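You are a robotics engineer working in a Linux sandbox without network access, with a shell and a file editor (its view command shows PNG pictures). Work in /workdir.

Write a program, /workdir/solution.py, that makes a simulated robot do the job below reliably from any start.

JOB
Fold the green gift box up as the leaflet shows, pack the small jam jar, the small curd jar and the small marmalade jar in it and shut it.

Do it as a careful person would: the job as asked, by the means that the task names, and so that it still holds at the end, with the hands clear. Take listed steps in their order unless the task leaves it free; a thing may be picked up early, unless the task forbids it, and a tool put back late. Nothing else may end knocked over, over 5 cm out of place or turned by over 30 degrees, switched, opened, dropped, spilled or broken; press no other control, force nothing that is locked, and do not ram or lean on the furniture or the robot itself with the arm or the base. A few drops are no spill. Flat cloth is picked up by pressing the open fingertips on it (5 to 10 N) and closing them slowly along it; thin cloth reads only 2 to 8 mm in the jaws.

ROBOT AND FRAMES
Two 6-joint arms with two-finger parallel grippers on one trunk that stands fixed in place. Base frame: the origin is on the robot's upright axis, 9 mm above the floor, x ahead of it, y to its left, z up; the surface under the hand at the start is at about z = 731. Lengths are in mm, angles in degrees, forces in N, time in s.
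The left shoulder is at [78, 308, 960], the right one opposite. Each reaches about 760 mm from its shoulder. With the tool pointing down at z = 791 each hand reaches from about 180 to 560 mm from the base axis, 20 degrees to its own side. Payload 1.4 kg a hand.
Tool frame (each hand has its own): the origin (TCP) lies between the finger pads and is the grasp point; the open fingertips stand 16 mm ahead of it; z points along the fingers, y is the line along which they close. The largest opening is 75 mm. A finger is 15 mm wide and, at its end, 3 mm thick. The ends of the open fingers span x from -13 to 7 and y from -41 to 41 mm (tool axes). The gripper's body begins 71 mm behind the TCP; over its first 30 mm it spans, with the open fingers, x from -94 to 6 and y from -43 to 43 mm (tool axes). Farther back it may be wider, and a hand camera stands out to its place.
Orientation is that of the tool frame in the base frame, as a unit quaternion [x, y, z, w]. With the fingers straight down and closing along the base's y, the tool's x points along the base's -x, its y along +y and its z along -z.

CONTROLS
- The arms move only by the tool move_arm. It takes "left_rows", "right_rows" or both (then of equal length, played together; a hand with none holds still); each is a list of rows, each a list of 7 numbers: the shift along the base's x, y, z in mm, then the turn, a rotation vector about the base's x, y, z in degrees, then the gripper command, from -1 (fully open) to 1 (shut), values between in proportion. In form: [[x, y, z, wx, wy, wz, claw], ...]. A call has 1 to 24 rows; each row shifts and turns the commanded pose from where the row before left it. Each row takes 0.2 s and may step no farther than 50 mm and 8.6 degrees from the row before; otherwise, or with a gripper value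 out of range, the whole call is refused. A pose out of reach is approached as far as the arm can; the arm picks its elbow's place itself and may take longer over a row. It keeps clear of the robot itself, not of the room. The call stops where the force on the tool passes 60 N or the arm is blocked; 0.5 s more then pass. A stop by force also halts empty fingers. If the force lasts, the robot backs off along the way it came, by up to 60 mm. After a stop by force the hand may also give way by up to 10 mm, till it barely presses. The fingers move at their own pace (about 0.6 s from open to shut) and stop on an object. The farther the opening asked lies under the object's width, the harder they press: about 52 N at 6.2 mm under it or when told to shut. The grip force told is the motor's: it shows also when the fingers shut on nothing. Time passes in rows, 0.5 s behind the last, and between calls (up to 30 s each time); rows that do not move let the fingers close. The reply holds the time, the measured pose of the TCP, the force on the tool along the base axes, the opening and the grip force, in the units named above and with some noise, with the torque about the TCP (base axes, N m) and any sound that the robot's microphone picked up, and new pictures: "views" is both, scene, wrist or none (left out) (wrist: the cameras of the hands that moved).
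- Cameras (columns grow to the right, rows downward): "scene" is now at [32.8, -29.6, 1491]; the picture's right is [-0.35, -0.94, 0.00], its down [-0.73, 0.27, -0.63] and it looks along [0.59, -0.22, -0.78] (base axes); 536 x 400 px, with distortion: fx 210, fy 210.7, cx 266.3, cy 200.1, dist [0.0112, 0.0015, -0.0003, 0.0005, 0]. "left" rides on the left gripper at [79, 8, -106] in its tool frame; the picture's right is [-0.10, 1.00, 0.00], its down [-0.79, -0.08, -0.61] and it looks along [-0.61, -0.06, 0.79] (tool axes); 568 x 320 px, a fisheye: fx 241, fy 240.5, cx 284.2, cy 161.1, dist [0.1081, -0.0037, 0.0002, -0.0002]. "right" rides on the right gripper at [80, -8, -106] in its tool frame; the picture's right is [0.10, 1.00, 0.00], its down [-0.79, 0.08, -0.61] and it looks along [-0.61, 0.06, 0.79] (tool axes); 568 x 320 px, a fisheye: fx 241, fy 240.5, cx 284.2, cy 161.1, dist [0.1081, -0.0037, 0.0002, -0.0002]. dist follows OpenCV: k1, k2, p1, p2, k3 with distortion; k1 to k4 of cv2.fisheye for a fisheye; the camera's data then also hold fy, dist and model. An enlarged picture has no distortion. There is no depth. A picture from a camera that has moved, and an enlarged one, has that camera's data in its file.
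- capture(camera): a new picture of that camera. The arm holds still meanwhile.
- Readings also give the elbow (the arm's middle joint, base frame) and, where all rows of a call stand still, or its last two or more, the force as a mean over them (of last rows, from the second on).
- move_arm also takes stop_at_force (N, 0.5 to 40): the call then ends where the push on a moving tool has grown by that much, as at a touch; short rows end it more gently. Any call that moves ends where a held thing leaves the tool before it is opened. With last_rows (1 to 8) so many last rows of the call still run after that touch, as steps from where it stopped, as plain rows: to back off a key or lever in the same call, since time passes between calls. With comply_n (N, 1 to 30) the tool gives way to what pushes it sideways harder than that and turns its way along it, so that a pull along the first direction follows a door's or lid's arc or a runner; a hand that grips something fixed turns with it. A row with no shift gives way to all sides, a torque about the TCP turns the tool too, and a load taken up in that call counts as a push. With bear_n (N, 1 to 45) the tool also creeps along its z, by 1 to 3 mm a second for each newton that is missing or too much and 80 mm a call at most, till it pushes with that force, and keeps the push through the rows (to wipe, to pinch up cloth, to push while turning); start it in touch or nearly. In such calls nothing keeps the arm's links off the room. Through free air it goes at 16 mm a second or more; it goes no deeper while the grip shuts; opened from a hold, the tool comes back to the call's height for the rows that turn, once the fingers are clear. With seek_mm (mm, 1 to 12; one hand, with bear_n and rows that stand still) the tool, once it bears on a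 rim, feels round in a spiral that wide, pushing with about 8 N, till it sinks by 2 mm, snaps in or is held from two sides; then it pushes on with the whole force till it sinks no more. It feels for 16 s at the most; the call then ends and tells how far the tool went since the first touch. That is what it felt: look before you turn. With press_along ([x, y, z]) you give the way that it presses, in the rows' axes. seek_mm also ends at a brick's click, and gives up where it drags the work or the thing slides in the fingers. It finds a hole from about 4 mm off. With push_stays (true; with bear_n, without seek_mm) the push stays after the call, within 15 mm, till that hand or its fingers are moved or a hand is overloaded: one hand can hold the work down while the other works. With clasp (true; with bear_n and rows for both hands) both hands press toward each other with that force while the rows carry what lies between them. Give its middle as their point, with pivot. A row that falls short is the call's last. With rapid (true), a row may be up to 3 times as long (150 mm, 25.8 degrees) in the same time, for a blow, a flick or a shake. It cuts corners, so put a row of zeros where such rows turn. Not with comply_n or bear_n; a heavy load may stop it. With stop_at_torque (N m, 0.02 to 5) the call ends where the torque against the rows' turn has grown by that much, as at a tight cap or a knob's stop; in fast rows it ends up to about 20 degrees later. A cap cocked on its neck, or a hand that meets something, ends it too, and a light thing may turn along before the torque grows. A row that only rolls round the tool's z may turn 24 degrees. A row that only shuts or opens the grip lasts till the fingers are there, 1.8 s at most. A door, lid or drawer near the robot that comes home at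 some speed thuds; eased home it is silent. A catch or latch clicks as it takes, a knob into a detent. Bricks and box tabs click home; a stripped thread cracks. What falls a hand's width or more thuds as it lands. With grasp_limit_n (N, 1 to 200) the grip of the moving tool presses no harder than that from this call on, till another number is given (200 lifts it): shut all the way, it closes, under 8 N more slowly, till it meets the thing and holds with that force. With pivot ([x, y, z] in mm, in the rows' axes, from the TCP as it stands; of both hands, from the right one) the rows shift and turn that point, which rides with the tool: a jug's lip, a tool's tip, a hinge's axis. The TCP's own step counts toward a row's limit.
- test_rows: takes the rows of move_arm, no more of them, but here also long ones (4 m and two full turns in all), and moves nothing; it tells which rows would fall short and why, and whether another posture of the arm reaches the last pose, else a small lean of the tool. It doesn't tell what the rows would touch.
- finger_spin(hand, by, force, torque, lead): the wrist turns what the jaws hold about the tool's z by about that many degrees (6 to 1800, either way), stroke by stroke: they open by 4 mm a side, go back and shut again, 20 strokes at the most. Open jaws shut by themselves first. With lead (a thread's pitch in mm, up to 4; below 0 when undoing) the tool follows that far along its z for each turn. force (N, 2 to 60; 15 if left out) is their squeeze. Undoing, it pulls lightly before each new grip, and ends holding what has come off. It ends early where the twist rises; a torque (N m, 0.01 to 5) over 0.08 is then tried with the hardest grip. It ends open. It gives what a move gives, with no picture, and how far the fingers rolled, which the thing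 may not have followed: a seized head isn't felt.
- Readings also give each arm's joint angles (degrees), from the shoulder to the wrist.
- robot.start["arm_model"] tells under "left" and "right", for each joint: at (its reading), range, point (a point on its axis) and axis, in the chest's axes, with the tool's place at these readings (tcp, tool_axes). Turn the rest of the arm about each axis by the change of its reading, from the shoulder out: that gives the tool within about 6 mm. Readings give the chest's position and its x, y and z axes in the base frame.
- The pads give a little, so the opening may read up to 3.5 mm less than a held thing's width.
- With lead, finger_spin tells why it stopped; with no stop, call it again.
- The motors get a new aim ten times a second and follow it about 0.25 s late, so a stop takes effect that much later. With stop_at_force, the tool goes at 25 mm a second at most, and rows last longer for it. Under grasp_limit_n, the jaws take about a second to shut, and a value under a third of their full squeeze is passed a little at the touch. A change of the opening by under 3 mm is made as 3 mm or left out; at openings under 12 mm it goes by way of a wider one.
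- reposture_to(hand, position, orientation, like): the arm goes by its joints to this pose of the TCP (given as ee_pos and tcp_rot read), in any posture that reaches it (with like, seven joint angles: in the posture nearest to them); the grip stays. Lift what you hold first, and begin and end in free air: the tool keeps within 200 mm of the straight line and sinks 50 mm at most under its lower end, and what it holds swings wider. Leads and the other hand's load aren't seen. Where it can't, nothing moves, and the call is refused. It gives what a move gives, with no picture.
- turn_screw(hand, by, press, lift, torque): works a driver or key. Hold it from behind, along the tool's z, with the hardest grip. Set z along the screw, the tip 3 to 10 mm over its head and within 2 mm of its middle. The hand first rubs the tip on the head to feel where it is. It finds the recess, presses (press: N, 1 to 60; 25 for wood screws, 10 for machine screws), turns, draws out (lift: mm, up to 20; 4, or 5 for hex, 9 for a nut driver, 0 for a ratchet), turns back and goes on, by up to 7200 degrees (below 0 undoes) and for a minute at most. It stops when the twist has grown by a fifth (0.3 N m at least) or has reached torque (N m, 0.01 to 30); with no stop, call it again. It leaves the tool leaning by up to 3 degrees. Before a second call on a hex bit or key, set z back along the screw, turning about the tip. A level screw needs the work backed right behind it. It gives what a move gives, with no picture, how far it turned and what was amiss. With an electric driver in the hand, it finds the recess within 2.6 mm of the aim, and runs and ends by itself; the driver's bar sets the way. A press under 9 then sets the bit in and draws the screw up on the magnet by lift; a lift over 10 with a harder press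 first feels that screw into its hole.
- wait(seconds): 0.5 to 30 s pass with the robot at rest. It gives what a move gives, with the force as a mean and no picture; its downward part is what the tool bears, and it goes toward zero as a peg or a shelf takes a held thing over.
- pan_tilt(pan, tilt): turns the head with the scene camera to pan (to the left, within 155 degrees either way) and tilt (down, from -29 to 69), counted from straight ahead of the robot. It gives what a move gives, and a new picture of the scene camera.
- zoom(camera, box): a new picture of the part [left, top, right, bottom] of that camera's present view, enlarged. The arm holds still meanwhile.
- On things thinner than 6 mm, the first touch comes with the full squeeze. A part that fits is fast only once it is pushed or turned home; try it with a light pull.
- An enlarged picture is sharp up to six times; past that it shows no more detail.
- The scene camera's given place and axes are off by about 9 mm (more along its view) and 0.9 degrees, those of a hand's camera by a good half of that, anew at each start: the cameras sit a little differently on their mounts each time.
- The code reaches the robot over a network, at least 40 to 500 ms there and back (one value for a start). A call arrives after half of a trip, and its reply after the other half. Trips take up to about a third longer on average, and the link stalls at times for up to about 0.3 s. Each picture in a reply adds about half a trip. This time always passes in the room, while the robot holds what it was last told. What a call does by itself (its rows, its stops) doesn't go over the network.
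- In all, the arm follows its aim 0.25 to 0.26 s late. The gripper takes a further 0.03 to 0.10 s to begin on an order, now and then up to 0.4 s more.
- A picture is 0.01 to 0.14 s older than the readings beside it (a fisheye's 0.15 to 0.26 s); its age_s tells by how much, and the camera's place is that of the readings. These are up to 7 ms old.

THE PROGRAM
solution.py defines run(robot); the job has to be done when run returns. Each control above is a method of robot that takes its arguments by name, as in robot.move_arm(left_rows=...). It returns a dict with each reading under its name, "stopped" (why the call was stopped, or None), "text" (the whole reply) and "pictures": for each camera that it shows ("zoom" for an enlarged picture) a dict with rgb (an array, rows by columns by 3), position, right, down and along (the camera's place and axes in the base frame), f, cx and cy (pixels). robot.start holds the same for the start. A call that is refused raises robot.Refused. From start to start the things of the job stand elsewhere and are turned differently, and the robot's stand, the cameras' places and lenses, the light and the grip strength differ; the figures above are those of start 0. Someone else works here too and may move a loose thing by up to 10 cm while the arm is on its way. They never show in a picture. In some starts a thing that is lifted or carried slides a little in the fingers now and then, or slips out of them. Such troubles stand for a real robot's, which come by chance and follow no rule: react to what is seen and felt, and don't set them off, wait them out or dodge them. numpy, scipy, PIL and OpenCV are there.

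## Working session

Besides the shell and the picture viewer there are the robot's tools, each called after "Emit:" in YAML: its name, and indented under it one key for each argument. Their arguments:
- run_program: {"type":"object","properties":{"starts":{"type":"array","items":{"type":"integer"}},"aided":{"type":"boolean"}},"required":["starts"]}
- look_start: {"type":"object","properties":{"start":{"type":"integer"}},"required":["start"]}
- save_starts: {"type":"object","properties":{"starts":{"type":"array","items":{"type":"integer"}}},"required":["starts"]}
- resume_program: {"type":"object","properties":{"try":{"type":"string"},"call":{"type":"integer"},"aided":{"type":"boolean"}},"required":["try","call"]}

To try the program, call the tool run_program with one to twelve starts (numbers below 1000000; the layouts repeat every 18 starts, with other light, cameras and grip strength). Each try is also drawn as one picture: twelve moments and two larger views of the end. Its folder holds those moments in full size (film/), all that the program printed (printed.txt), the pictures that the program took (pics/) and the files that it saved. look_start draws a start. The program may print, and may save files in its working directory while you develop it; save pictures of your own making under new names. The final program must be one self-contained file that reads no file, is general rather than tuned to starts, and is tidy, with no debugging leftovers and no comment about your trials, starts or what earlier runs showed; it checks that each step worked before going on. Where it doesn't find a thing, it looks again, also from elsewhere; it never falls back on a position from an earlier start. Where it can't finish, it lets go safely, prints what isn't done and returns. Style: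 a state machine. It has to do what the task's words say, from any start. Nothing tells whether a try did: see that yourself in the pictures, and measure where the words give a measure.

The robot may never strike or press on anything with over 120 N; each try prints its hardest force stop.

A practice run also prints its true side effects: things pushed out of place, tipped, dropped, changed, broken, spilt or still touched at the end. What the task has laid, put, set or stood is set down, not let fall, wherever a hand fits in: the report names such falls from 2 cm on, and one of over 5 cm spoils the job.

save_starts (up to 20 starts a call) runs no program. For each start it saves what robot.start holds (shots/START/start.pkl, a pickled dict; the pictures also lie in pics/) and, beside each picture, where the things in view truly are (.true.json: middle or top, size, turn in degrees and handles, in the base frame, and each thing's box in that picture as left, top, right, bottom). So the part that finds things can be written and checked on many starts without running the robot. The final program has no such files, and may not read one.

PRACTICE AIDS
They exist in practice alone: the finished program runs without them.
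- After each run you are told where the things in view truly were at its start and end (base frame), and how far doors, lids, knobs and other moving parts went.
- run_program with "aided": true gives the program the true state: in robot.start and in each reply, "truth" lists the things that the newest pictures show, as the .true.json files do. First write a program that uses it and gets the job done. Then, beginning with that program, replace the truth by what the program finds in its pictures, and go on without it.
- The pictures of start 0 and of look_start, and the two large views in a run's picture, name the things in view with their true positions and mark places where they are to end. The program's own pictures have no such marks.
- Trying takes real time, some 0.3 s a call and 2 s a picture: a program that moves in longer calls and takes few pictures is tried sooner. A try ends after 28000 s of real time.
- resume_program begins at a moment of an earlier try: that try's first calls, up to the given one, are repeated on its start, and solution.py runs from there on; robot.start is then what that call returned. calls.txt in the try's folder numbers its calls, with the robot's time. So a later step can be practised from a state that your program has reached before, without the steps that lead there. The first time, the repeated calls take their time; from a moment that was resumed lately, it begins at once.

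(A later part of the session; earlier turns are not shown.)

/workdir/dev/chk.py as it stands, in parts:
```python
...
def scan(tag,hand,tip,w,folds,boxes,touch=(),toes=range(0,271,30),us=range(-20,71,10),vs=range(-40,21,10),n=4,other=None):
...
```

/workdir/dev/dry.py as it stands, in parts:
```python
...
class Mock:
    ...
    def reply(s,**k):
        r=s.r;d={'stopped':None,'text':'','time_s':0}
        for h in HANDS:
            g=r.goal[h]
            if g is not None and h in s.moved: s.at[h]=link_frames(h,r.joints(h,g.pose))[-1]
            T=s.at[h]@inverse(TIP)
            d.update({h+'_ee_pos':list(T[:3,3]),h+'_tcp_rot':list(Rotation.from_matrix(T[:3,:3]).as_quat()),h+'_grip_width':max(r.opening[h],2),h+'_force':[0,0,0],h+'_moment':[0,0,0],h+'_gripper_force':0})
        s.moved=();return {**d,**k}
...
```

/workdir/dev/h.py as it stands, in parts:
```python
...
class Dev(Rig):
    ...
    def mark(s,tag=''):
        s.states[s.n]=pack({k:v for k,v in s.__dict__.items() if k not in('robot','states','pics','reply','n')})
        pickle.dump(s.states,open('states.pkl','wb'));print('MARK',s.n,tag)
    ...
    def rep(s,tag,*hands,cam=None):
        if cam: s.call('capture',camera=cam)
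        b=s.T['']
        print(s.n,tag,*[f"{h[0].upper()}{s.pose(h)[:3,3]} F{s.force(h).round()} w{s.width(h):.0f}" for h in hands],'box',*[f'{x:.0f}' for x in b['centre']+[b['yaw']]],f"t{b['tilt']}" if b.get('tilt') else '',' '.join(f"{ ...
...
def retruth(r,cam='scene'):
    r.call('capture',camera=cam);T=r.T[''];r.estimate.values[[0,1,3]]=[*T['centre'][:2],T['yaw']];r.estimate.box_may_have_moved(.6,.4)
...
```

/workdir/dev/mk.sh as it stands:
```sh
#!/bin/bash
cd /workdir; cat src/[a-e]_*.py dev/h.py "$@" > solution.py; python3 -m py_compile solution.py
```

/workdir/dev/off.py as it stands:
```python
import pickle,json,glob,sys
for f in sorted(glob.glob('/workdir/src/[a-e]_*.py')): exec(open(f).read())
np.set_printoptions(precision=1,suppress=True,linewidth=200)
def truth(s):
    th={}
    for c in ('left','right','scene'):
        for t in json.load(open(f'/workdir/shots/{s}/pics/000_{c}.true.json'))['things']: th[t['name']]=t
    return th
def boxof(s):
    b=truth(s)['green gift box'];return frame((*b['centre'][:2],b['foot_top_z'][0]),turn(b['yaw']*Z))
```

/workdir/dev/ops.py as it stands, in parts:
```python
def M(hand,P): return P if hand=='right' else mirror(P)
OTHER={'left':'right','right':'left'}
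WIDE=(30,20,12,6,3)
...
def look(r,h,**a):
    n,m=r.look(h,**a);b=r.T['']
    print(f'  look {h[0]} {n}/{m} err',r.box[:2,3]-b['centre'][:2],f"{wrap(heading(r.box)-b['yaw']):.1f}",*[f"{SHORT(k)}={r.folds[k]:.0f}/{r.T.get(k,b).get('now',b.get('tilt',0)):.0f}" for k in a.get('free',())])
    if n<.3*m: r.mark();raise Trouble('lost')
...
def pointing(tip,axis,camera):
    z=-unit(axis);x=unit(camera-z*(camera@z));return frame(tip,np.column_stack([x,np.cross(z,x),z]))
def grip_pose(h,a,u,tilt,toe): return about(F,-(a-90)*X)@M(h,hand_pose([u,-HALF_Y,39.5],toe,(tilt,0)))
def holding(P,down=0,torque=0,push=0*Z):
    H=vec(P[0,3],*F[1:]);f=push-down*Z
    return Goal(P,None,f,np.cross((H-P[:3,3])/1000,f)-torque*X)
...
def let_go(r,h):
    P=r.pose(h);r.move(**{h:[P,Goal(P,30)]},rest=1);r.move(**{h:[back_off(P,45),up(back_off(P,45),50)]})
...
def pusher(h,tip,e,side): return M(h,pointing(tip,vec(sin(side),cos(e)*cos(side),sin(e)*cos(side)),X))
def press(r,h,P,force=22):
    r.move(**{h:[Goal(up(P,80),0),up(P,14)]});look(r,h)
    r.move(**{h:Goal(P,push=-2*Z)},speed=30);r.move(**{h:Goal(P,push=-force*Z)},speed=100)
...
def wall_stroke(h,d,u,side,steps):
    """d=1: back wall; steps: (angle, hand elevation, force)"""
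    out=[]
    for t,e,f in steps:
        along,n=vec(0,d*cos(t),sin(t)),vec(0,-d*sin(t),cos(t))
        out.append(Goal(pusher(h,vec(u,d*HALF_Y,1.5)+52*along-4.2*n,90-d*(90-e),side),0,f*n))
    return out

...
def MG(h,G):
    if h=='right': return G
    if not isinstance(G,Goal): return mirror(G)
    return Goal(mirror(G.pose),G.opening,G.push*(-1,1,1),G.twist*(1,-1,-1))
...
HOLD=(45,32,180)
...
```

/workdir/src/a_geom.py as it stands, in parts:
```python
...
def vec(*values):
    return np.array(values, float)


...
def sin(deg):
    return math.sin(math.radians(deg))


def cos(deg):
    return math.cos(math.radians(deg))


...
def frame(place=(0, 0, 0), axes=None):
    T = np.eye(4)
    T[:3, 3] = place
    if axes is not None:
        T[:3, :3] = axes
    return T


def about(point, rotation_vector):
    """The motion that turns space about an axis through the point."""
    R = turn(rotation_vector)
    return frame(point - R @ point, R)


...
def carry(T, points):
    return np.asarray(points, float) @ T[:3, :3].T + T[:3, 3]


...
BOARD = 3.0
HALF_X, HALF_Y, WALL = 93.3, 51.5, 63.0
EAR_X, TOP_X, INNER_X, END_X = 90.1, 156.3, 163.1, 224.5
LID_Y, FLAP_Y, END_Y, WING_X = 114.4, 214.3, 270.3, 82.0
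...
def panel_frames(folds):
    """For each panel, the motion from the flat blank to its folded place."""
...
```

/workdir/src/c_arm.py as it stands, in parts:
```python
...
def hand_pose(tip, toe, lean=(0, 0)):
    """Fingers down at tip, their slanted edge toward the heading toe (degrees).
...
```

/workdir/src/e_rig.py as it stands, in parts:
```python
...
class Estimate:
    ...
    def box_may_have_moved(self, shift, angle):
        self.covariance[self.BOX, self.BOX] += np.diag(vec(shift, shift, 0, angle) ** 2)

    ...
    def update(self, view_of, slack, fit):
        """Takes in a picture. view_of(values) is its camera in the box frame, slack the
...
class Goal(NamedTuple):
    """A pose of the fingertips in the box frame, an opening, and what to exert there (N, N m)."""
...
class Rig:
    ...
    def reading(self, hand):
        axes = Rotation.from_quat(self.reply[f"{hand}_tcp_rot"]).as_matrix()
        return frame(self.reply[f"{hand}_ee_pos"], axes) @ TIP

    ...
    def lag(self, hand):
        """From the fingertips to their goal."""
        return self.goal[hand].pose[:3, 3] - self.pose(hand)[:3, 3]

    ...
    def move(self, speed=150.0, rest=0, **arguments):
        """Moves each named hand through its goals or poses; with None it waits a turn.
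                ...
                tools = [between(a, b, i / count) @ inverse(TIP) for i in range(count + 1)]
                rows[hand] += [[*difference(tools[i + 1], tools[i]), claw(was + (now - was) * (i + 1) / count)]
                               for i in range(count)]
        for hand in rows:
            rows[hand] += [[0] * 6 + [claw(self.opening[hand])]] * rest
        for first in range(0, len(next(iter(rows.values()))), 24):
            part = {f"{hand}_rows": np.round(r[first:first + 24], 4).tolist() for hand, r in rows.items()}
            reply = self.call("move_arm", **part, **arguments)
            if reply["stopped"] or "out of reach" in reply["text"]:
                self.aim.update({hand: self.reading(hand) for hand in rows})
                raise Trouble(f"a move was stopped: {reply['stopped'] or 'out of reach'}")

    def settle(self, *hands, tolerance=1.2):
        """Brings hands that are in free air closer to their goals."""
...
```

View /workdir/view/m.png

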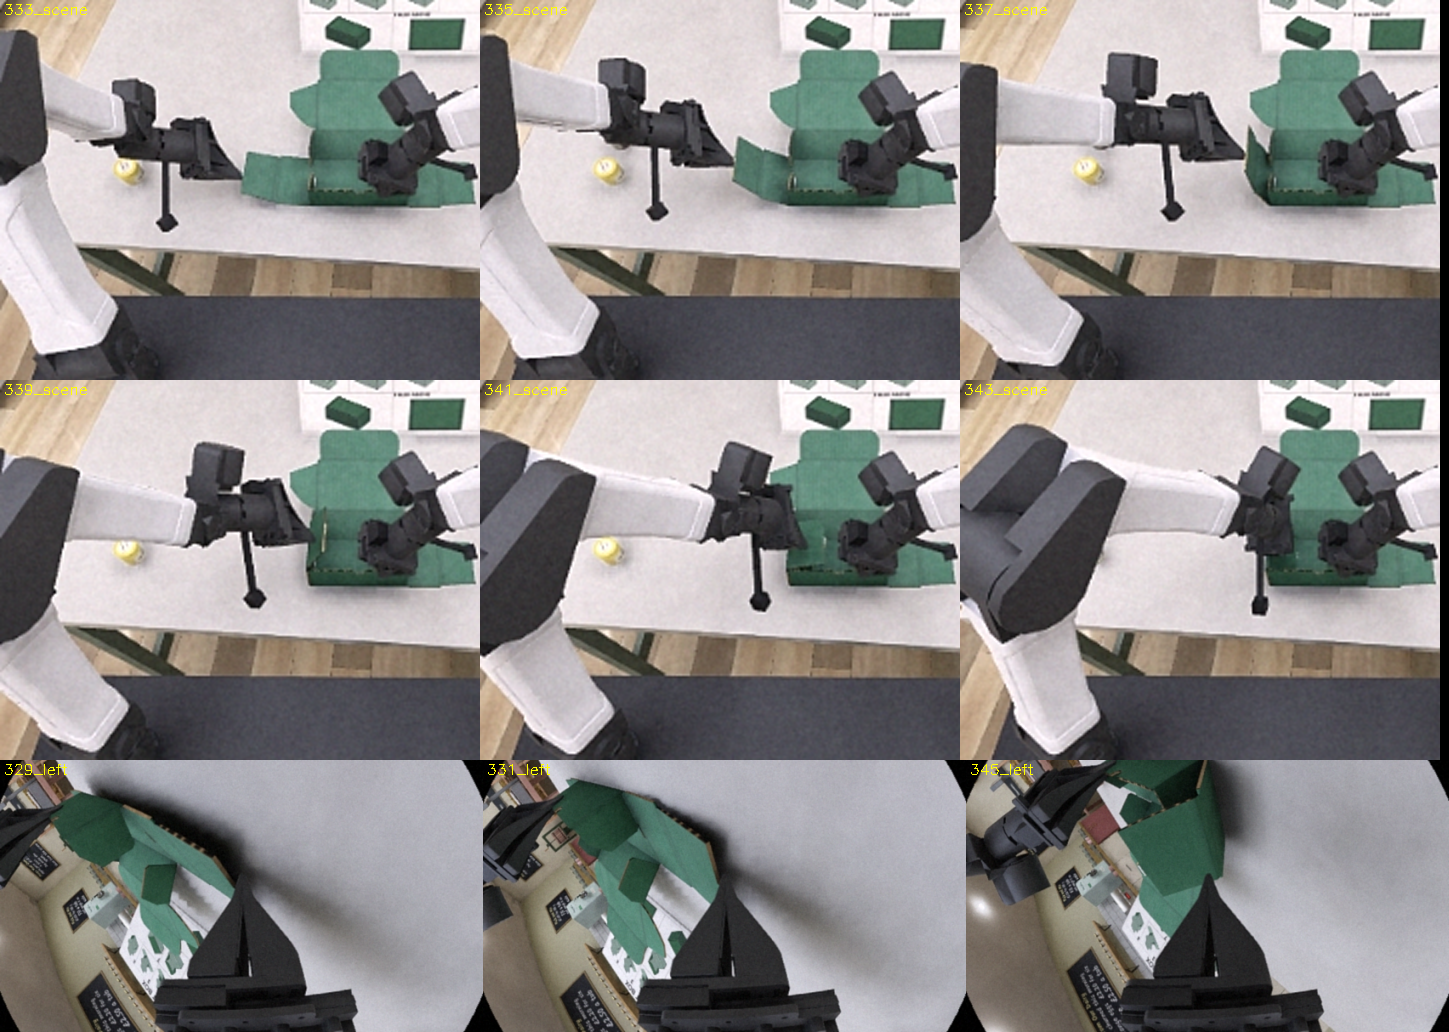

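```bash
cd /workdir && cat >> dev/ops.py <<'E'
def side_curl(r,h):
    o=OTHER[h];names=[f'{h} {n}' for n in ('outer','top','inner')]
    def G(u,z,lam,w,push=(0,0),op=None):
        c=vec(u-w/2*cos(lam),-6,z+w/2*sin(lam))
        return MG(h,Goal(about(c,lam*Y)@hand_pose(c,90,(0,-22)),w if op is None else op,vec(push[0],0,push[1])))
    r.move(**{h:G(170,38,55,60)});r.estimate.box_may_have_moved(4,1.5);look(r,h,free=names+['back'],doubt=6,reaches=WIDE)
    for a in [(128,38,58,60,(-.5,0)),(96,45,50,60,(-2.3,0)),(95,42,25,55,(-2,-1.5)),(95,38,5,45,(-1.5,-2)),(95,26,0,32,(-1.5,-1.5)),(95,22,0,18,(-2,-1)),(95,22,0,10,(-2,-1),0)]:
        r.move(**{h:G(*a)},speed=100,rest=2);r.rep(f'c{a[:4]}',h,cam='scene');print('    lag',r.lag(h),r.lag(o),r.reply[h+'_gripper_force'])
    r.move(**{h:[G(105,22,0,30)]},rest=2);r.rep('open',h,cam='scene')
    r.move(**{h:G(105,90,0,30)});r.folds.update(zip(names,(90,90,90)));r.rep('up',h,cam='scene');r.mark();look(r,h,free=names,doubt=6);r.mark()
E
cat > dev/e38.py <<'E'
def run(robot):
    r=Dev(robot,('060_start10',296))
    side_curl(r,'left')
E
dev/mk.sh dev/ops.py dev/e38.py && python3 dev/dry.py
```

```text
  ~~ side_curl 300 [-77.  -6.  68.] l.f+:lo 0, l.f+:lt 0, l.f+:li 0, l.f-:li 0
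  ~~ side_curl 302 [-70.  -6.  54.] l.f+:lt 2, l.f+:li 0
  ~~ side_curl 304 [-73.  -6.  40.] l.f+:li 0, l.body:li 4
  ~~ side_curl 306 [-79.  -6.  26.] l.f+:lfe 5, l.f+:li 0, l.body:li 0
  ~~ side_curl 308 [-86.  -6.  22.] l.f+:lfe 5, l.f+:li 0, l.body:li 0
  ~~ side_curl 310 [-90.  -6.  22.] l.f+:lfe 0, l.f+:li 0, l.f-:lfe 0, l.f-:li 5, l.body:li 0
  ~~ side_curl 312 [-90.  -6.  22.] l.f+:lfe 4, l.f+:li 0, l.f-:lfe 0, l.body:li 0
  ~~ side_curl 314 [-90.  -6.  90.] l.f+:li 0, l.body:li 5
MARK 316 
MARK 317 
calls to 317
```

Emit:
resume_program:
  try: "060_start10"
  call: 296
  aided: true

```text
start 10: the program crashed; ended at 437 s after 13 calls; force stops 0; side effects: preserves box front is still touched; preserves box left side is still touched; preserves box left inner is still touched; picture: runs/061_start10/film.png
truly, at the start (base frame, mm): green gift box middle [378.0, 13.0, 750.0], turned -66.0 degrees; small jam jar middle [547.0, 221.0, 768.0], turned -179.0 degrees; green gift box inside top [381.0, 14.0, 751.0], turned -66.0 degrees; small curd jar middle [448.0, 307.0, 768.0], turned 30.0 degrees; small marmalade jar middle [609.0, -188.0, 768.0], turned 60.0 degrees; green gift box right front ear middle [350.0, -124.0, 750.0], turned to -0.0 degrees (shut 90.0, open 0.0); green gift box front wall middle [302.0, -22.0, 750.0], turned to 0.0 degrees (shut 90.0, open 0.0); green gift box right outer wall middle [429.0, -101.0, 750.0], turned to -0.0 degrees (shut 90.0, open 0.0); green gift box right wall top middle [444.0, -133.0, 750.0], turned to -0.0 degrees (shut 90.0, open 0.0); green gift box right inner wall middle [458.0, -164.0, 750.0], turned to -0.0 degrees (shut 90.0, open 0.0); green gift box right back ear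 middle [498.0, -56.0, 750.0], turned to 0.0 degrees (shut 90.0, open 0.0); green gift box left front ear middle [257.0, 81.0, 750.0], turned to -0.0 degrees (shut 90.0, open 0.0); green gift box back wall middle [454.0, 47.0, 750.0], turned to -0.0 degrees (shut 90.0, open 0.0); green gift box left outer wall middle [326.0, 126.0, 750.0], turned to -0.0 degrees (shut 90.0, open 0.0); green gift box left wall top middle [312.0, 158.0, 750.0], turned to -0.0 degrees (shut 90.0, open 0.0); green gift box left back ear middle [406.0, 149.0, 750.0], turned to 0.0 degrees (shut 90.0, open 0.0)
truly, at the end (base frame, mm): green gift box middle [409.0, 0.0, 750.0], turned -90.0 degrees; small jam jar middle [500.0, 449.0, 768.0], turned -150.0 degrees; green gift box inside top [413.0, 0.0, 751.0], turned -90.0 degrees; small marmalade jar middle [460.0, -416.0, 768.0], turned -8.0 degrees; green gift box left wall top middle [410.0, 91.0, 816.0], turned to 49.6 degrees (shut 90.0, open 0.0); green gift box left inner wall middle [409.0, 79.0, 788.0], turned to 113.0 degrees (shut 90.0, open 0.0); green gift box left outer wall middle [410.0, 94.0, 782.0], turned to 89.6 degrees (shut 90.0, open 0.0); green gift box left front ear middle [381.0, 89.0, 780.0], turned to 92.7 degrees (shut 90.0, open 0.0); green gift box right front ear middle [381.0, -87.0, 779.0], turned to 96.8 degrees (shut 90.0, open 0.0); green gift box front wall middle [358.0, 0.0, 781.0], turned to 91.4 degrees (shut 90.0, open 0.0); green gift box left back ear middle [458.0, 90.0, 788.0], turned to 89.8 degrees (shut 90.0, open 0.0); green gift box right outer wall middle [409.0, -125.0, 750.0], turned to 0.5 degrees (shut 90.0, open 0.0); green gift box right back ear middle [458.0, -92.0, 787.0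], turned to 85.1 degrees (shut 90.0, open 0.0); green gift box back wall middle [478.0, 0.0, 777.0], turned to 57.3 degrees (shut 90.0, open 0.0); green gift box right wall top middle [409.0, -160.0, 750.0], turned to 0.0 degrees (shut 90.0, open 0.0); green gift box left lid wing middle [540.0, 105.0, 826.0], turned to -0.7 degrees (shut 90.0, open 0.0)
truly, parts that move: green gift box right front ear turns from 90 (shut) to 0 (open) degrees: -0 at the start, -0 to 96.9 on the way, 96.8 at the end; green gift box front wall turns from 90 (shut) to 0 (open) degrees: 0 at the start, 0 to 91.5 on the way, 91.4 at the end; green gift box right outer wall turns from 90 (shut) to 0 (open) degrees: -0 at the start, -0 to 0.6 on the way, 0.5 at the end; green gift box right wall top turns from 90 (shut) to 0 (open) degrees: -0 at the start, -0 to -0 on the way, 0 at the end; green gift box right inner wall turns from 90 (shut) to 0 (open) degrees: -0 at the start, -0 to -0 on the way, -0 at the end; green gift box right back ear turns from 90 (shut) to 0 (open) degrees: 0 at the start, 0 to 85.2 on the way, 85.1 at the end; green gift box left front ear turns from 90 (shut) to 0 (open) degrees: -0 at the start, -0 to 93.6 on the way, 92.7 at the end; green gift box back wall turns from 90 (shut) to 0 (open) degrees: -0 at the start, -0 to 57.3 on the way, 57.3 at the end
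  look l 180/206 err [1.7 0.8] -0.5 lo=49/49 lt=39/32 li=31/37 back=55/56
300 c(128, 38, 58, 60) L[-113.4   -6.8   67.6] F[ 3.  0. -2.] w60 box 409 0 750 -90  lt=35 li=40 rfe=97 lo=61 front=92 lfe=94 lbe=80 rbe=85 back=56
    lag [ 1.3  0.8 -4.2] [ 2.9  0.6 -1.7] 0.0
302 c(96, 45, 50, 60) L[-76.5  -7.5  71.8] F[ 3. -0. -1.] w60 box 409 0 750 -90  lt=32 li=38 rfe=97 lo=90 lfe=94 front=92 lbe=91 rbe=85 back=56
    lag [-0.3  1.5 -3.8] [ 2.8  0.6 -1.7] 0.0
304 c(95, 42, 25, 55) L[-69.4  -7.2  60.6] F[ 3.  0. -4.] w54 box 409 0 750 -90  lt=43 li=48 lo=90 lfe=94 rfe=97 front=92 lbe=92 rbe=85 back=56
    lag [-0.6  1.2 -6.9] [ 2.8  0.6 -1.7] 0.6
306 c(95, 38, 5, 45) L[-70.7  -5.8  46.2] F[ 1.  0. -5.] w45 box 409 0 750 -90  li=63 lt=58 lo=90 lfe=94 rfe=97 front=91 lbe=93 rbe=85 back=56
    lag [-1.8 -0.2 -6.2] [ 2.8  0.6 -1.7] 0.5
308 c(95, 26, 0, 32) L[-77.1  -4.6  38.8] F[ 2.  1. -8.] w32 box 409 0 750 -90  li=90 lt=53 lo=90 lfe=94 rfe=97 front=91 lbe=91 rbe=85 back=57
    lag [ -1.9  -1.4 -12.8] [ 2.8  0.6 -1.7] 0.9
  ! 309 stopped in row 3 (left hand): the held thing left the tool; the commanded pose is now the measured one stopped in row 3 (left hand): the held thing left the tool; the commanded pose is now the measured one
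Traceback (most recent call last):
  File "solution.py", line 991, in run
    side_curl(r,'left')
    ~~~~~~~~~^^^^^^^^^^
  File "solution.py", line 986, in side_curl
    r.move(**{h:G(*a)},speed=100,rest=2);r.rep(f'c{a[:4]}',h,cam='scene');print('    lag',r.lag(h),r.lag(o),r.reply[h+'_gripper_force'])
    ~~~~~~^^^^^^^^^^^^^^^^^^^^^^^^^^^^^^
  File "solution.py", line 769, in move
    return Rig.move(s,**a)
           ~~~~~~~~^^^^^^^
  File "solution.py", line 688, in move
    raise Trouble(f"a move was stopped: {reply['stopped'] or 'out of reach'}")
<run_path>.Trouble: a move was stopped: stopped in row 3 (left hand): the held thing left the tool; the commanded pose is now the measured one
```

```bash
cd /workdir && python3 - <<'E'
s=open('src/e_rig.py').read()
s=s.replace("""            if reply["stopped"] or "out of reach" in reply["text"]:
                self.aim.update({hand: self.reading(hand) for hand in rows})
""","""            if reply["stopped"] or "out of reach" in reply["text"]:
                self.aim.update({hand: self.reading(hand) for hand in rows})
                if "left the tool" in (reply["stopped"] or ""):
                    return self.move(speed, rest, **{hand: self.goal[hand] for hand in rows}, **arguments)
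""")
open('src/e_rig.py','w').write(s)
E
cat >> dev/ops.py <<'E'
def lid_push(r,h,steps,u=55,s=60):
    def G(w,l,f,du=0):
        T=panel_frames({'back':w,'lid':l})['lid'];c=carry(T,[u+du,LID_Y+s,-7])
        return MG(h,Goal(pointing(c,vec(.8,.12,.6-.6*max(0,(70-w-l)/60)),-Y),0,f*T[:3,2]))
    w,l=r.folds['back'],r.folds['lid']
    r.move(**{h:[G(w-12,l,0,130),G(w-12,l,0)]})
    for a in steps:
        r.move(**{h:G(*a)},speed=80);r.folds.update(back=a[0],lid=a[1]);r.rep(f'l{a}',h,cam='scene')
    r.move(**{h:G(*a,130)})
E
cat > dev/e39.py <<'E'
def run(robot):
    r=Dev(robot,('060_start10',296))
    r.estimate.box_may_have_moved(4,1.5);retruth(r)
    lid_push(r,'left',[(70,-25,.5),(91,-15,1),(91,5,2),(88,-10,.5),(80,-20,0),(68,-25,0)])
    r.folds.update(back=77,lid=-15);r.mark()
    side_curl(r,'left')
E
dev/mk.sh dev/ops.py dev/e39.py && python3 dev/dry.py | grep -v side_curl
```

```text
Traceback (most recent call last):
  File "/workdir/dev/dry.py", line 73, in <module>
    G['run'](mock);print('calls to',mock.r.n)
    ~~~~~~~~^^^^^^
  File "solution.py", line 1003, in run
    lid_push(r,'left',[(70,-25,.5),(91,-15,1),(91,5,2),(88,-10,.5),(80,-20,0),(68,-25,0)])
    ~~~~~~~~^^^^^^^^^^^^^^^^^^^^^^^^^^^^^^^^^^^^^^^^^^^^^^^^^^^^^^^^^^^^^^^^^^^^^^^^^^^^^^
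  File "solution.py", line 996, in lid_push
    r.move(**{h:[G(w-12,l,0,130),G(w-12,l,0)]})
    ~~~~~~^^^^^^^^^^^^^^^^^^^^^^^^^^^^^^^^^^^^^
  File "solution.py", line 770, in move
    q=joints_for(h,s.box@P);raise RuntimeError(f'{h} margin {P[:3,3]} {q}')
                            ^^^^^^^^^^^^^^^^^^^^^^^^^^^^^^^^^^^^^^^^^^^^^^^
RuntimeError: left margin [-185.   160.3   45.4] None
```

```bash
cd /workdir && cat > /tmp/k1.py <<'E'
exec(open('/workdir/dev/chk.py').read())
Bs=[(380,0,748,-90),(440,0,748,-90)]
for w,tip in ((56,(78,100,30)),(90,(78,57,45))):
  for side in ((0,0,0),(49,32,37)):
    folds=dict(front=75,back=w,lid=-30,flap=20);folds.update(zip(('right outer','right top','right inner','right back ear'),side+(85,)))
    scan(str((tip,side)),'right',vec(*tip),0,folds,Bs,n=3,us=range(20,81,10),vs=range(-30,21,10),toes=range(0,181,30))
E
python3 /tmp/k1.py
```

```text
((78, 100, 30), (0, 0, 0)) toe 60 lean 60,-30 back 3 jm 38 gap 198
((78, 100, 30), (0, 0, 0)) toe 30 lean 50,-30 right back ear 3 jm 31 gap 192
((78, 100, 30), (0, 0, 0)) toe 60 lean 60,-20 right wing 1 jm 34 gap 212
((78, 100, 30), (49, 32, 37)) toe 60 lean 60,-20 right wing 1 jm 34 gap 212
((78, 100, 30), (49, 32, 37)) toe 30 lean 50,-20 right wing 1 jm 35 gap 207
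((78, 100, 30), (49, 32, 37)) toe 90 lean 80,-10 table 1 jm 13 gap 224
((78, 57, 45), (0, 0, 0)) toe 90 lean 80,-10 right back ear 6 jm 13 gap 185
((78, 57, 45), (0, 0, 0)) toe 90 lean 80,-20 right back ear 5 jm 18 gap 172
((78, 57, 45), (0, 0, 0)) toe 90 lean 70,-10 right wing 5 jm 22 gap 189
((78, 57, 45), (49, 32, 37)) toe 90 lean 70,10 right wing 5 jm 12 gap 215
((78, 57, 45), (49, 32, 37)) toe 90 lean 70,0 right inner 3 jm 19 gap 203
((78, 57, 45), (49, 32, 37)) toe 120 lean 70,10 right wing 2 jm 17 gap 216
```

```bash
cd /workdir && cat >> dev/ops.py <<'E'
BH=vec(0,HALF_Y,BOARD/2)
def ear_grip(h,w,a=90):
    p=carry(panel_frames({'back':w,'right back ear':a})['right back ear'],[EAR_X+30,HALF_Y+33,1.5])
    return M(h,hand_pose(p,90,(0,-32+(90-w)*.6)))
def hold_ear(r,h):
    n=f'{h} back ear'
    def at(): return ear_grip(h,r.folds['back'],r.folds[n])
    r.move(**{h:[Goal(frame((0,-40,90))@at(),32),frame((0,-20,50))@at()]});look(r,h,free=['back',n,'front'],doubt=4)
    r.move(**{h:at()},speed=100);r.move(**{h:Goal(at(),0)},rest=2);r.rep('ear pinched',h,cam=h)
    r.move(**{h:[Goal(ear_grip(h,w),None,-f*Z-Y) for w,f in ((68,3),(80,4),(91,5),(91,14))]},speed=80);r.folds['back']=90;r.rep('ear held',h,cam=h)
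E
cat > dev/e39.py <<'E'
def run(robot):
    r=Dev(robot,('060_start10',296))
    r.estimate.box_may_have_moved(4,1.5);retruth(r)
    r.move(right=[holding(grip_pose('right',a,*HOLD),2,t) for a,t in ((90,.04),(80,0))],speed=60);let_go(r,'right');r.rep('let go',cam='right');r.folds['front']=80;r.estimate.box_may_have_moved(4,1.5)
    hold_ear(r,'right');r.mark()
    side_curl(r,'left')
E
dev/mk.sh dev/ops.py dev/e39.py && python3 dev/dry.py | grep -v "side_curl.*[^s] [0-9]*$"
```

```text
  ~~ run 297 [ 45. -58.  39.] r.f+:front 0, r.f-:front 0
  ~~ let_go 298 [ 45. -58.  39.] r.f-:front 0
MARK 308 
MARK 328 
MARK 329 
calls to 329
```

Emit:
resume_program:
  try: "060_start10"
  call: 296
  aided: true

```text
start 10: the program crashed; ended at 456 s after 25 calls; force stops 0; side effects: preserves box right back ear is still touched; preserves box left side is still touched; preserves box left inner is still touched; picture: runs/062_start10/film.png
truly, at the start (base frame, mm): green gift box middle [378.0, 13.0, 750.0], turned -66.0 degrees; small jam jar middle [547.0, 221.0, 768.0], turned -179.0 degrees; green gift box inside top [381.0, 14.0, 751.0], turned -66.0 degrees; small curd jar middle [448.0, 307.0, 768.0], turned 30.0 degrees; small marmalade jar middle [609.0, -188.0, 768.0], turned 60.0 degrees; green gift box right front ear middle [350.0, -124.0, 750.0], turned to -0.0 degrees (shut 90.0, open 0.0); green gift box front wall middle [302.0, -22.0, 750.0], turned to 0.0 degrees (shut 90.0, open 0.0); green gift box right outer wall middle [429.0, -101.0, 750.0], turned to -0.0 degrees (shut 90.0, open 0.0); green gift box right wall top middle [444.0, -133.0, 750.0], turned to -0.0 degrees (shut 90.0, open 0.0); green gift box right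 inner wall middle [458.0, -164.0, 750.0], turned to -0.0 degrees (shut 90.0, open 0.0); green gift box right back ear middle [498.0, -56.0, 750.0], turned to 0.0 degrees (shut 90.0, open 0.0); green gift box left front ear middle [257.0, 81.0, 750.0], turned to -0.0 degrees (shut 90.0, open 0.0); green gift box back wall middle [454.0, 47.0, 750.0], turned to -0.0 degrees (shut 90.0, open 0.0); green gift box left outer wall middle [326.0, 126.0, 750.0], turned to -0.0 degrees (shut 90.0, open 0.0); green gift box left wall top middle [312.0, 158.0, 750.0], turned to -0.0 degrees (shut 90.0, open 0.0); green gift box left back ear middle [406.0, 149.0, 750.0], turned to 0.0 degrees (shut 90.0, open 0.0)
truly, at the end (base frame, mm): green gift box middle [408.0, -2.0, 751.0], turned -92.0 degrees; small jam jar middle [500.0, 449.0, 768.0], turned -150.0 degrees; green gift box inside top [412.0, -2.0, 752.0], turned -92.0 degrees; small marmalade jar middle [460.0, -416.0, 768.0], turned -8.0 degrees; green gift box left inner wall middle [410.0, 77.0, 789.0], turned to 109.0 degrees (shut 90.0, open 0.0); green gift box left wall top middle [410.0, 88.0, 816.0], turned to 53.7 degrees (shut 90.0, open 0.0); green gift box left outer wall middle [410.0, 91.0, 783.0], turned to 90.3 degrees (shut 90.0, open 0.0); green gift box right back ear middle [440.0, -93.0, 784.0], turned to 88.7 degrees (shut 90.0, open 0.0); green gift box left front ear middle [372.0, 88.0, 786.0], turned to 91.8 degrees (shut 90.0, open 0.0); green gift box left back ear middle [445.0, 87.0, 785.0], turned to 89.8 degrees (shut 90.0, open 0.0); green gift box right front ear middle [367.0, -88.0, 785.0], turned to 96.7 degrees (shut 90.0, open 0.0); green gift box right outer wall middle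 [405.0, -127.0, 751.0], turned to 0.6 degrees (shut 90.0, open 0.0); green gift box right wall top middle [404.0, -162.0, 751.0], turned to 0.0 degrees (shut 90.0, open 0.0); green gift box right lid wing middle [500.0, -110.0, 851.0], turned to -0.8 degrees (shut 90.0, open 0.0); green gift box front wall middle [348.0, 0.0, 780.0], turned to 74.1 degrees (shut 90.0, open 0.0); green gift box back wall middle [465.0, -3.0, 783.0], turned to 79.6 degrees (shut 90.0, open 0.0)
truly, parts that move: green gift box right front ear turns from 90 (shut) to 0 (open) degrees: -0 at the start, -0 to 96.8 on the way, 96.7 at the end; green gift box front wall turns from 90 (shut) to 0 (open) degrees: 0 at the start, 0 to 91.5 on the way, 74.1 at the end; green gift box right outer wall turns from 90 (shut) to 0 (open) degrees: -0 at the start, -0 to 0.8 on the way, 0.6 at the end; green gift box right wall top turns from 90 (shut) to 0 (open) degrees: -0 at the start, -0 to -0 on the way, 0 at the end; green gift box right inner wall turns from 90 (shut) to 0 (open) degrees: -0 at the start, -0 to -0 on the way, -0 at the end; green gift box right back ear turns from 90 (shut) to 0 (open) degrees: 0 at the start, 0 to 88.8 on the way, 88.7 at the end; green gift box left front ear turns from 90 (shut) to 0 (open) degrees: -0 at the start, -0 to 96.9 on the way, 91.8 at the end; green gift box back wall turns from 90 (shut) to 0 (open) degrees: -0 at the start, -0 to 79.7 on the way, 79.6 at the end
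=74 rbe=85
  look r 206/259 err [ 3.3 -0.2] 0.3 back=55/57 rbe=86/85 front=75/74
306 ear pinched R[88.7 42.8 48.9] F[ 1.  0. -2.] w2 box 405 0 750 -91  rbe=89 li=37 lt=32 rfe=97 lo=48 back=57 lfe=94 lbe=80
308 ear held R[89.7 18.4 39.8] F[ -0.   1. -17.] w2 box 405 1 750 -92  rbe=88 rfe=97 li=37 lt=32 lo=48 back=79 lfe=94
MARK 308 
  look l 187/213 err [ 1.3 -0.2] -0.4 lo=48/48 lt=37/32 li=32/37 back=78/79
312 c(128, 38, 58, 60) L[-111.4   -7.3   69.6] F[ 3. -0. -2.] w60 box 406 1 750 -93  lt=35 rbe=87 li=39 lo=62 rfe=97 lfe=94 lbe=82 back=79
    lag [-0.7  1.3 -6.1] [-2.2 -2.6 -5.8] 0.1
314 c(96, 45, 50, 60) L[-76.9  -7.9  71.7] F[ 3.  0. -1.] w60 box 406 1 750 -92  lt=32 rbe=87 li=38 lfe=94 lo=91 rfe=97 lbe=93 back=80
    lag [ 0.2  1.9 -3.7] [-2.2 -2.5 -5.8] 0.7
316 c(95, 42, 25, 55) L[-68.8  -7.2  60.9] F[ 3.  1. -4.] w56 box 405 0 750 -92  lt=42 li=46 rbe=88 lfe=94 lo=91 rfe=97 lbe=93 front=74
    lag [-1.3  1.2 -7.3] [-2.4 -2.5 -5.7] 0.2
318 c(95, 38, 5, 45) L[-70.1  -6.2  45.3] F[ 1.  0. -5.] w45 box 405 0 750 -92  li=63 lt=58 rbe=88 lo=91 lfe=97 lbe=95 rfe=97 front=74 back=80
    lag [-2.5  0.2 -5.3] [-2.4 -2.4 -5.6] 0.0
320 c(95, 26, 0, 32) L[-75.4  -5.3  37.7] F[ 1.  1. -8.] w32 box 405 -1 750 -92  li=85 lt=58 lo=91 rbe=88 lfe=97 lbe=94 rfe=97 front=74 back=80
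    lag [ -3.6  -0.7 -11.7] [-3.2 -2.5 -5.6] 0.9
  ! 321 stopped in row 3 (left hand): the held thing left the tool; the commanded pose is now the measured one stopped in row 3 (left hand): the held thing left the tool; the commanded pose is now the measured one
Traceback (most recent call last):
  File "solution.py", line 1015, in run
    side_curl(r,'left')
    ~~~~~~~~~^^^^^^^^^^
  File "solution.py", line 988, in side_curl
    r.move(**{h:G(*a)},speed=100,rest=2);r.rep(f'c{a[:4]}',h,cam='scene');print('    lag',r.lag(h),r.lag(o),r.reply[h+'_gripper_force'])
    ~~~~~~^^^^^^^^^^^^^^^^^^^^^^^^^^^^^^
  File "solution.py", line 771, in move
    return Rig.move(s,**a)
           ~~~~~~~~^^^^^^^
  File "solution.py", line 689, in move
    return self.move(speed, rest, **{hand: self.goal[hand] for hand in rows}, **arguments)
           ~~~~~~~~~^^^^^^^^^^^^^^^^^^^^^^^^^^^^^^^^^^^^^^^^^^^^^^^^^^^^^^^^^^^^^^^^^^^^^^
TypeError: Dev.move() takes 1 positional argument but 3 were given
```

```bash
cd /workdir && sed -i 's/return self.move(speed, rest, \*\*/return self.move(speed=speed, rest=rest, **/' src/e_rig.py && cat > dev/e40.py <<'E'
def run(robot):
    r=Dev(robot,('048_start10',130));h='right';u=-30
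    o=OTHER[h];press(r,h,pusher(h,vec(u,32,4),60,15))
    path=wall_stroke(h,-1,u,10,[(8,45,0),(25,45,1),(45,45,3),(65,45,4),(90,45,4.5),(115,45,5),(136,55,7),(146,60,19)]);P=path[0].pose
    r.move(**{o:[Goal(frame((0,-35,70))@P,0),frame((0,-30,8))@P]});look(r,o,free=['front'],doubt=4);r.move(**{o:frame((0,-22,0))@P});r.settle(o);r.mark()
    r.move(**{o:path},speed=80,rest=1);r.folds['front']=140;r.rep('front',o,cam=o)
    for t,f in ((151,24),(156,29),(161,34),(165,39)):
        r.move(**{o:wall_stroke(h,-1,u,10,[(t,63,f)])},speed=80,rest=1);r.rep(f'f{f}',o,cam=o)
    for a in [(150,60,10),(130,50,4),(105,50,2),(90,45,0),(70,45,0)]:
        r.move(**{o:wall_stroke(h,-1,u,10,[a])},speed=100);r.rep(f'b{a}',o,cam=o)
E
dev/mk.sh dev/ops.py dev/e40.py && python3 dev/dry.py
```

```text
MARK 137 
  ~~ run 139 [-30.  -8.  30.] .hands 41
  ~~ run 141 [-30.  -6.  26.] .hands 38
  ~~ run 143 [-30.  -4.  22.] .hands 34
  ~~ run 145 [-30.  -2.  19.] .hands 32
  ~~ run 147 [-30.  -9.  31.] .hands 34
calls to 157
```

Emit:
resume_program:
  try: "048_start10"
  call: 130
  aided: true

```text
start 10: the program ran to its end; ended at 219 s after 29 calls; force stops 0; side effects: preserves box is still touched; picture: runs/063_start10/film.png
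truly, at the start (base frame, mm): green gift box middle [378.0, 13.0, 750.0], turned -66.0 degrees; small jam jar middle [547.0, 221.0, 768.0], turned -179.0 degrees; green gift box inside top [381.0, 14.0, 751.0], turned -66.0 degrees; small curd jar middle [448.0, 307.0, 768.0], turned 30.0 degrees; small marmalade jar middle [609.0, -188.0, 768.0], turned 60.0 degrees; green gift box right front ear middle [350.0, -124.0, 750.0], turned to -0.0 degrees (shut 90.0, open 0.0); green gift box front wall middle [302.0, -22.0, 750.0], turned to 0.0 degrees (shut 90.0, open 0.0); green gift box right outer wall middle [429.0, -101.0, 750.0], turned to -0.0 degrees (shut 90.0, open 0.0); green gift box right wall top middle [444.0, -133.0, 750.0], turned to -0.0 degrees (shut 90.0, open 0.0); green gift box right inner wall middle [458.0, -164.0, 750.0], turned to -0.0 degrees (shut 90.0, open 0.0); green gift box right back ear middle [498.0, -56.0, 750.0], turned to 0.0 degrees (shut 90.0, open 0.0); green gift box left front ear middle [257.0, 81.0, 750.0], turned to -0.0 degrees (shut 90.0, open 0.0); green gift box back wall middle [454.0, 47.0, 750.0], turned to -0.0 degrees (shut 90.0, open 0.0); green gift box left outer wall middle [326.0, 126.0, 750.0], turned to -0.0 degrees (shut 90.0, open 0.0); green gift box left wall top middle [312.0, 158.0, 750.0], turned to -0.0 degrees (shut 90.0, open 0.0); green gift box left back ear middle [406.0, 149.0, 750.0], turned to 0.0 degrees (shut 90.0, open 0.0)
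truly, at the end (base frame, mm): green gift box middle [394.0, 12.0, 750.0], turned -170.0 degrees; small jam jar middle [500.0, 449.0, 768.0], turned -150.0 degrees; green gift box inside top [394.0, 8.0, 751.0], turned -170.0 degrees; small curd jar middle [418.0, 444.0, 768.0], turned 31.0 degrees; small marmalade jar middle [460.0, -416.0, 768.0], turned -8.0 degrees; green gift box back wall middle [409.0, -70.0, 750.0], turned to 0.0 degrees (shut 90.0, open 0.0); green gift box front wall middle [385.0, 59.0, 781.0], turned to 95.4 degrees (shut 90.0, open 0.0); green gift box left front ear middle [487.0, 94.0, 781.0], turned to -43.9 degrees (shut 90.0, open 0.0); green gift box left back ear middle [519.0, -49.0, 750.0], turned to 0.1 degrees (shut 90.0, open 0.0); green gift box left outer wall middle [517.0, 34.0, 750.0], turned to 0.0 degrees (shut 90.0, open 0.0); green gift box lid middle [423.0, -150.0, 750.0], turned to -0.0 degrees (shut 90.0, open 0.0); green gift box right front ear middle [278.0, 56.0, 781.0], turned to -43.9 degrees (shut 90.0, open 0.0); green gift box right back ear middle [298.0, -89.0, 750.0], turned to 0.1 degrees (shut 90.0, open 0.0); green gift box right outer wall middle [271.0, -11.0, 750.0], turned to 0.0 degrees (shut 90.0, open 0.0); green gift box left wall top middle [551.0, 40.0, 750.0], turned to 0.1 degrees (shut 90.0, open 0.0); green gift box left lid wing middle [526.0, -131.0, 750.0], turned to 0.1 degrees (shut 90.0, open 0.0)
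truly, parts that move: green gift box right front ear turns from 90 (shut) to 0 (open) degrees: -0 at the start, -78.9 to 0.2 on the way, -43.9 at the end; green gift box front wall turns from 90 (shut) to 0 (open) degrees: 0 at the start, 0 to 162.2 on the way, 95.4 at the end; green gift box right outer wall turns from 90 (shut) to 0 (open) degrees: -0 at the start, -0 to 0.1 on the way, 0 at the end; green gift box right wall top turns from 90 (shut) to 0 (open) degrees: -0 at the start, -0 to -0 on the way, 0 at the end; green gift box right inner wall turns from 90 (shut) to 0 (open) degrees: -0 at the start, -0 to -0 on the way, -0 at the end; green gift box right back ear turns from 90 (shut) to 0 (open) degrees: 0 at the start, 0 to 0.1 on the way, 0.1 at the end; green gift box left front ear turns from 90 (shut) to 0 (open) degrees: -0 at the start, -78.9 to 0.1 on the way, -43.9 at the end; green gift box back wall turns from 90 (shut) to 0 (open) degrees: -0 at the start, -0 to -0 on the way, 0 at the end
  look r 151/155 err [ 0.6 -1.4] 0.7
  look l 119/145 err [-0.3 -2.2] 0.5 front=19/19
MARK 139 
141 front L[-30.  -11.8  31.7] F[  1.  10. -15.] w0 box 394 12 750 -170  front=144 lfe=-21 rfe=-21
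143 f24 L[-29.9  -8.7  25.6] F[  1.  10. -19.] w0 box 394 12 750 -170  front=153 lfe=-49 rfe=-49
145 f29 L[-30.2  -6.3  17.1] F[  1.   9. -22.] w0 box 394 12 750 -170  front=161 lfe=-77 rfe=-77
147 f34 L[-29.8  -8.3  12.4] F[  1.  10. -29.] w0 box 394 12 750 -170  front=162 lfe=-79 rfe=-79
149 f39 L[-27.  -12.    7.7] F[  1.   9. -36.] w0 box 394 12 750 -170  front=162 lfe=-79 rfe=-79
151 b(150, 60, 10) L[-30.9  -7.3  24.7] F[ 2.  2. -3.] w0 box 394 12 750 -170  front=155 lfe=-64 rfe=-64
153 b(130, 50, 4) L[-29.8 -21.   43.7] F[ 1.  2. -0.] w0 box 394 12 750 -170  front=130 lfe=-44 rfe=-44
155 b(105, 50, 2) L[-31.  -37.6  59.7] F[ 1.  1. -0.] w0 box 394 12 750 -170  front=108 lfe=-44 rfe=-44
157 b(90, 45, 0) L[-32.6 -56.6  58.1] F[ 0.  2. -0.] w0 box 394 12 750 -170  front=95 lfe=-44 rfe=-44
159 b(70, 45, 0) L[-31.7 -73.   54. ] F[ 1.  0. -0.] w0 box 394 12 750 -170  front=95 lfe=-44 rfe=-44
```

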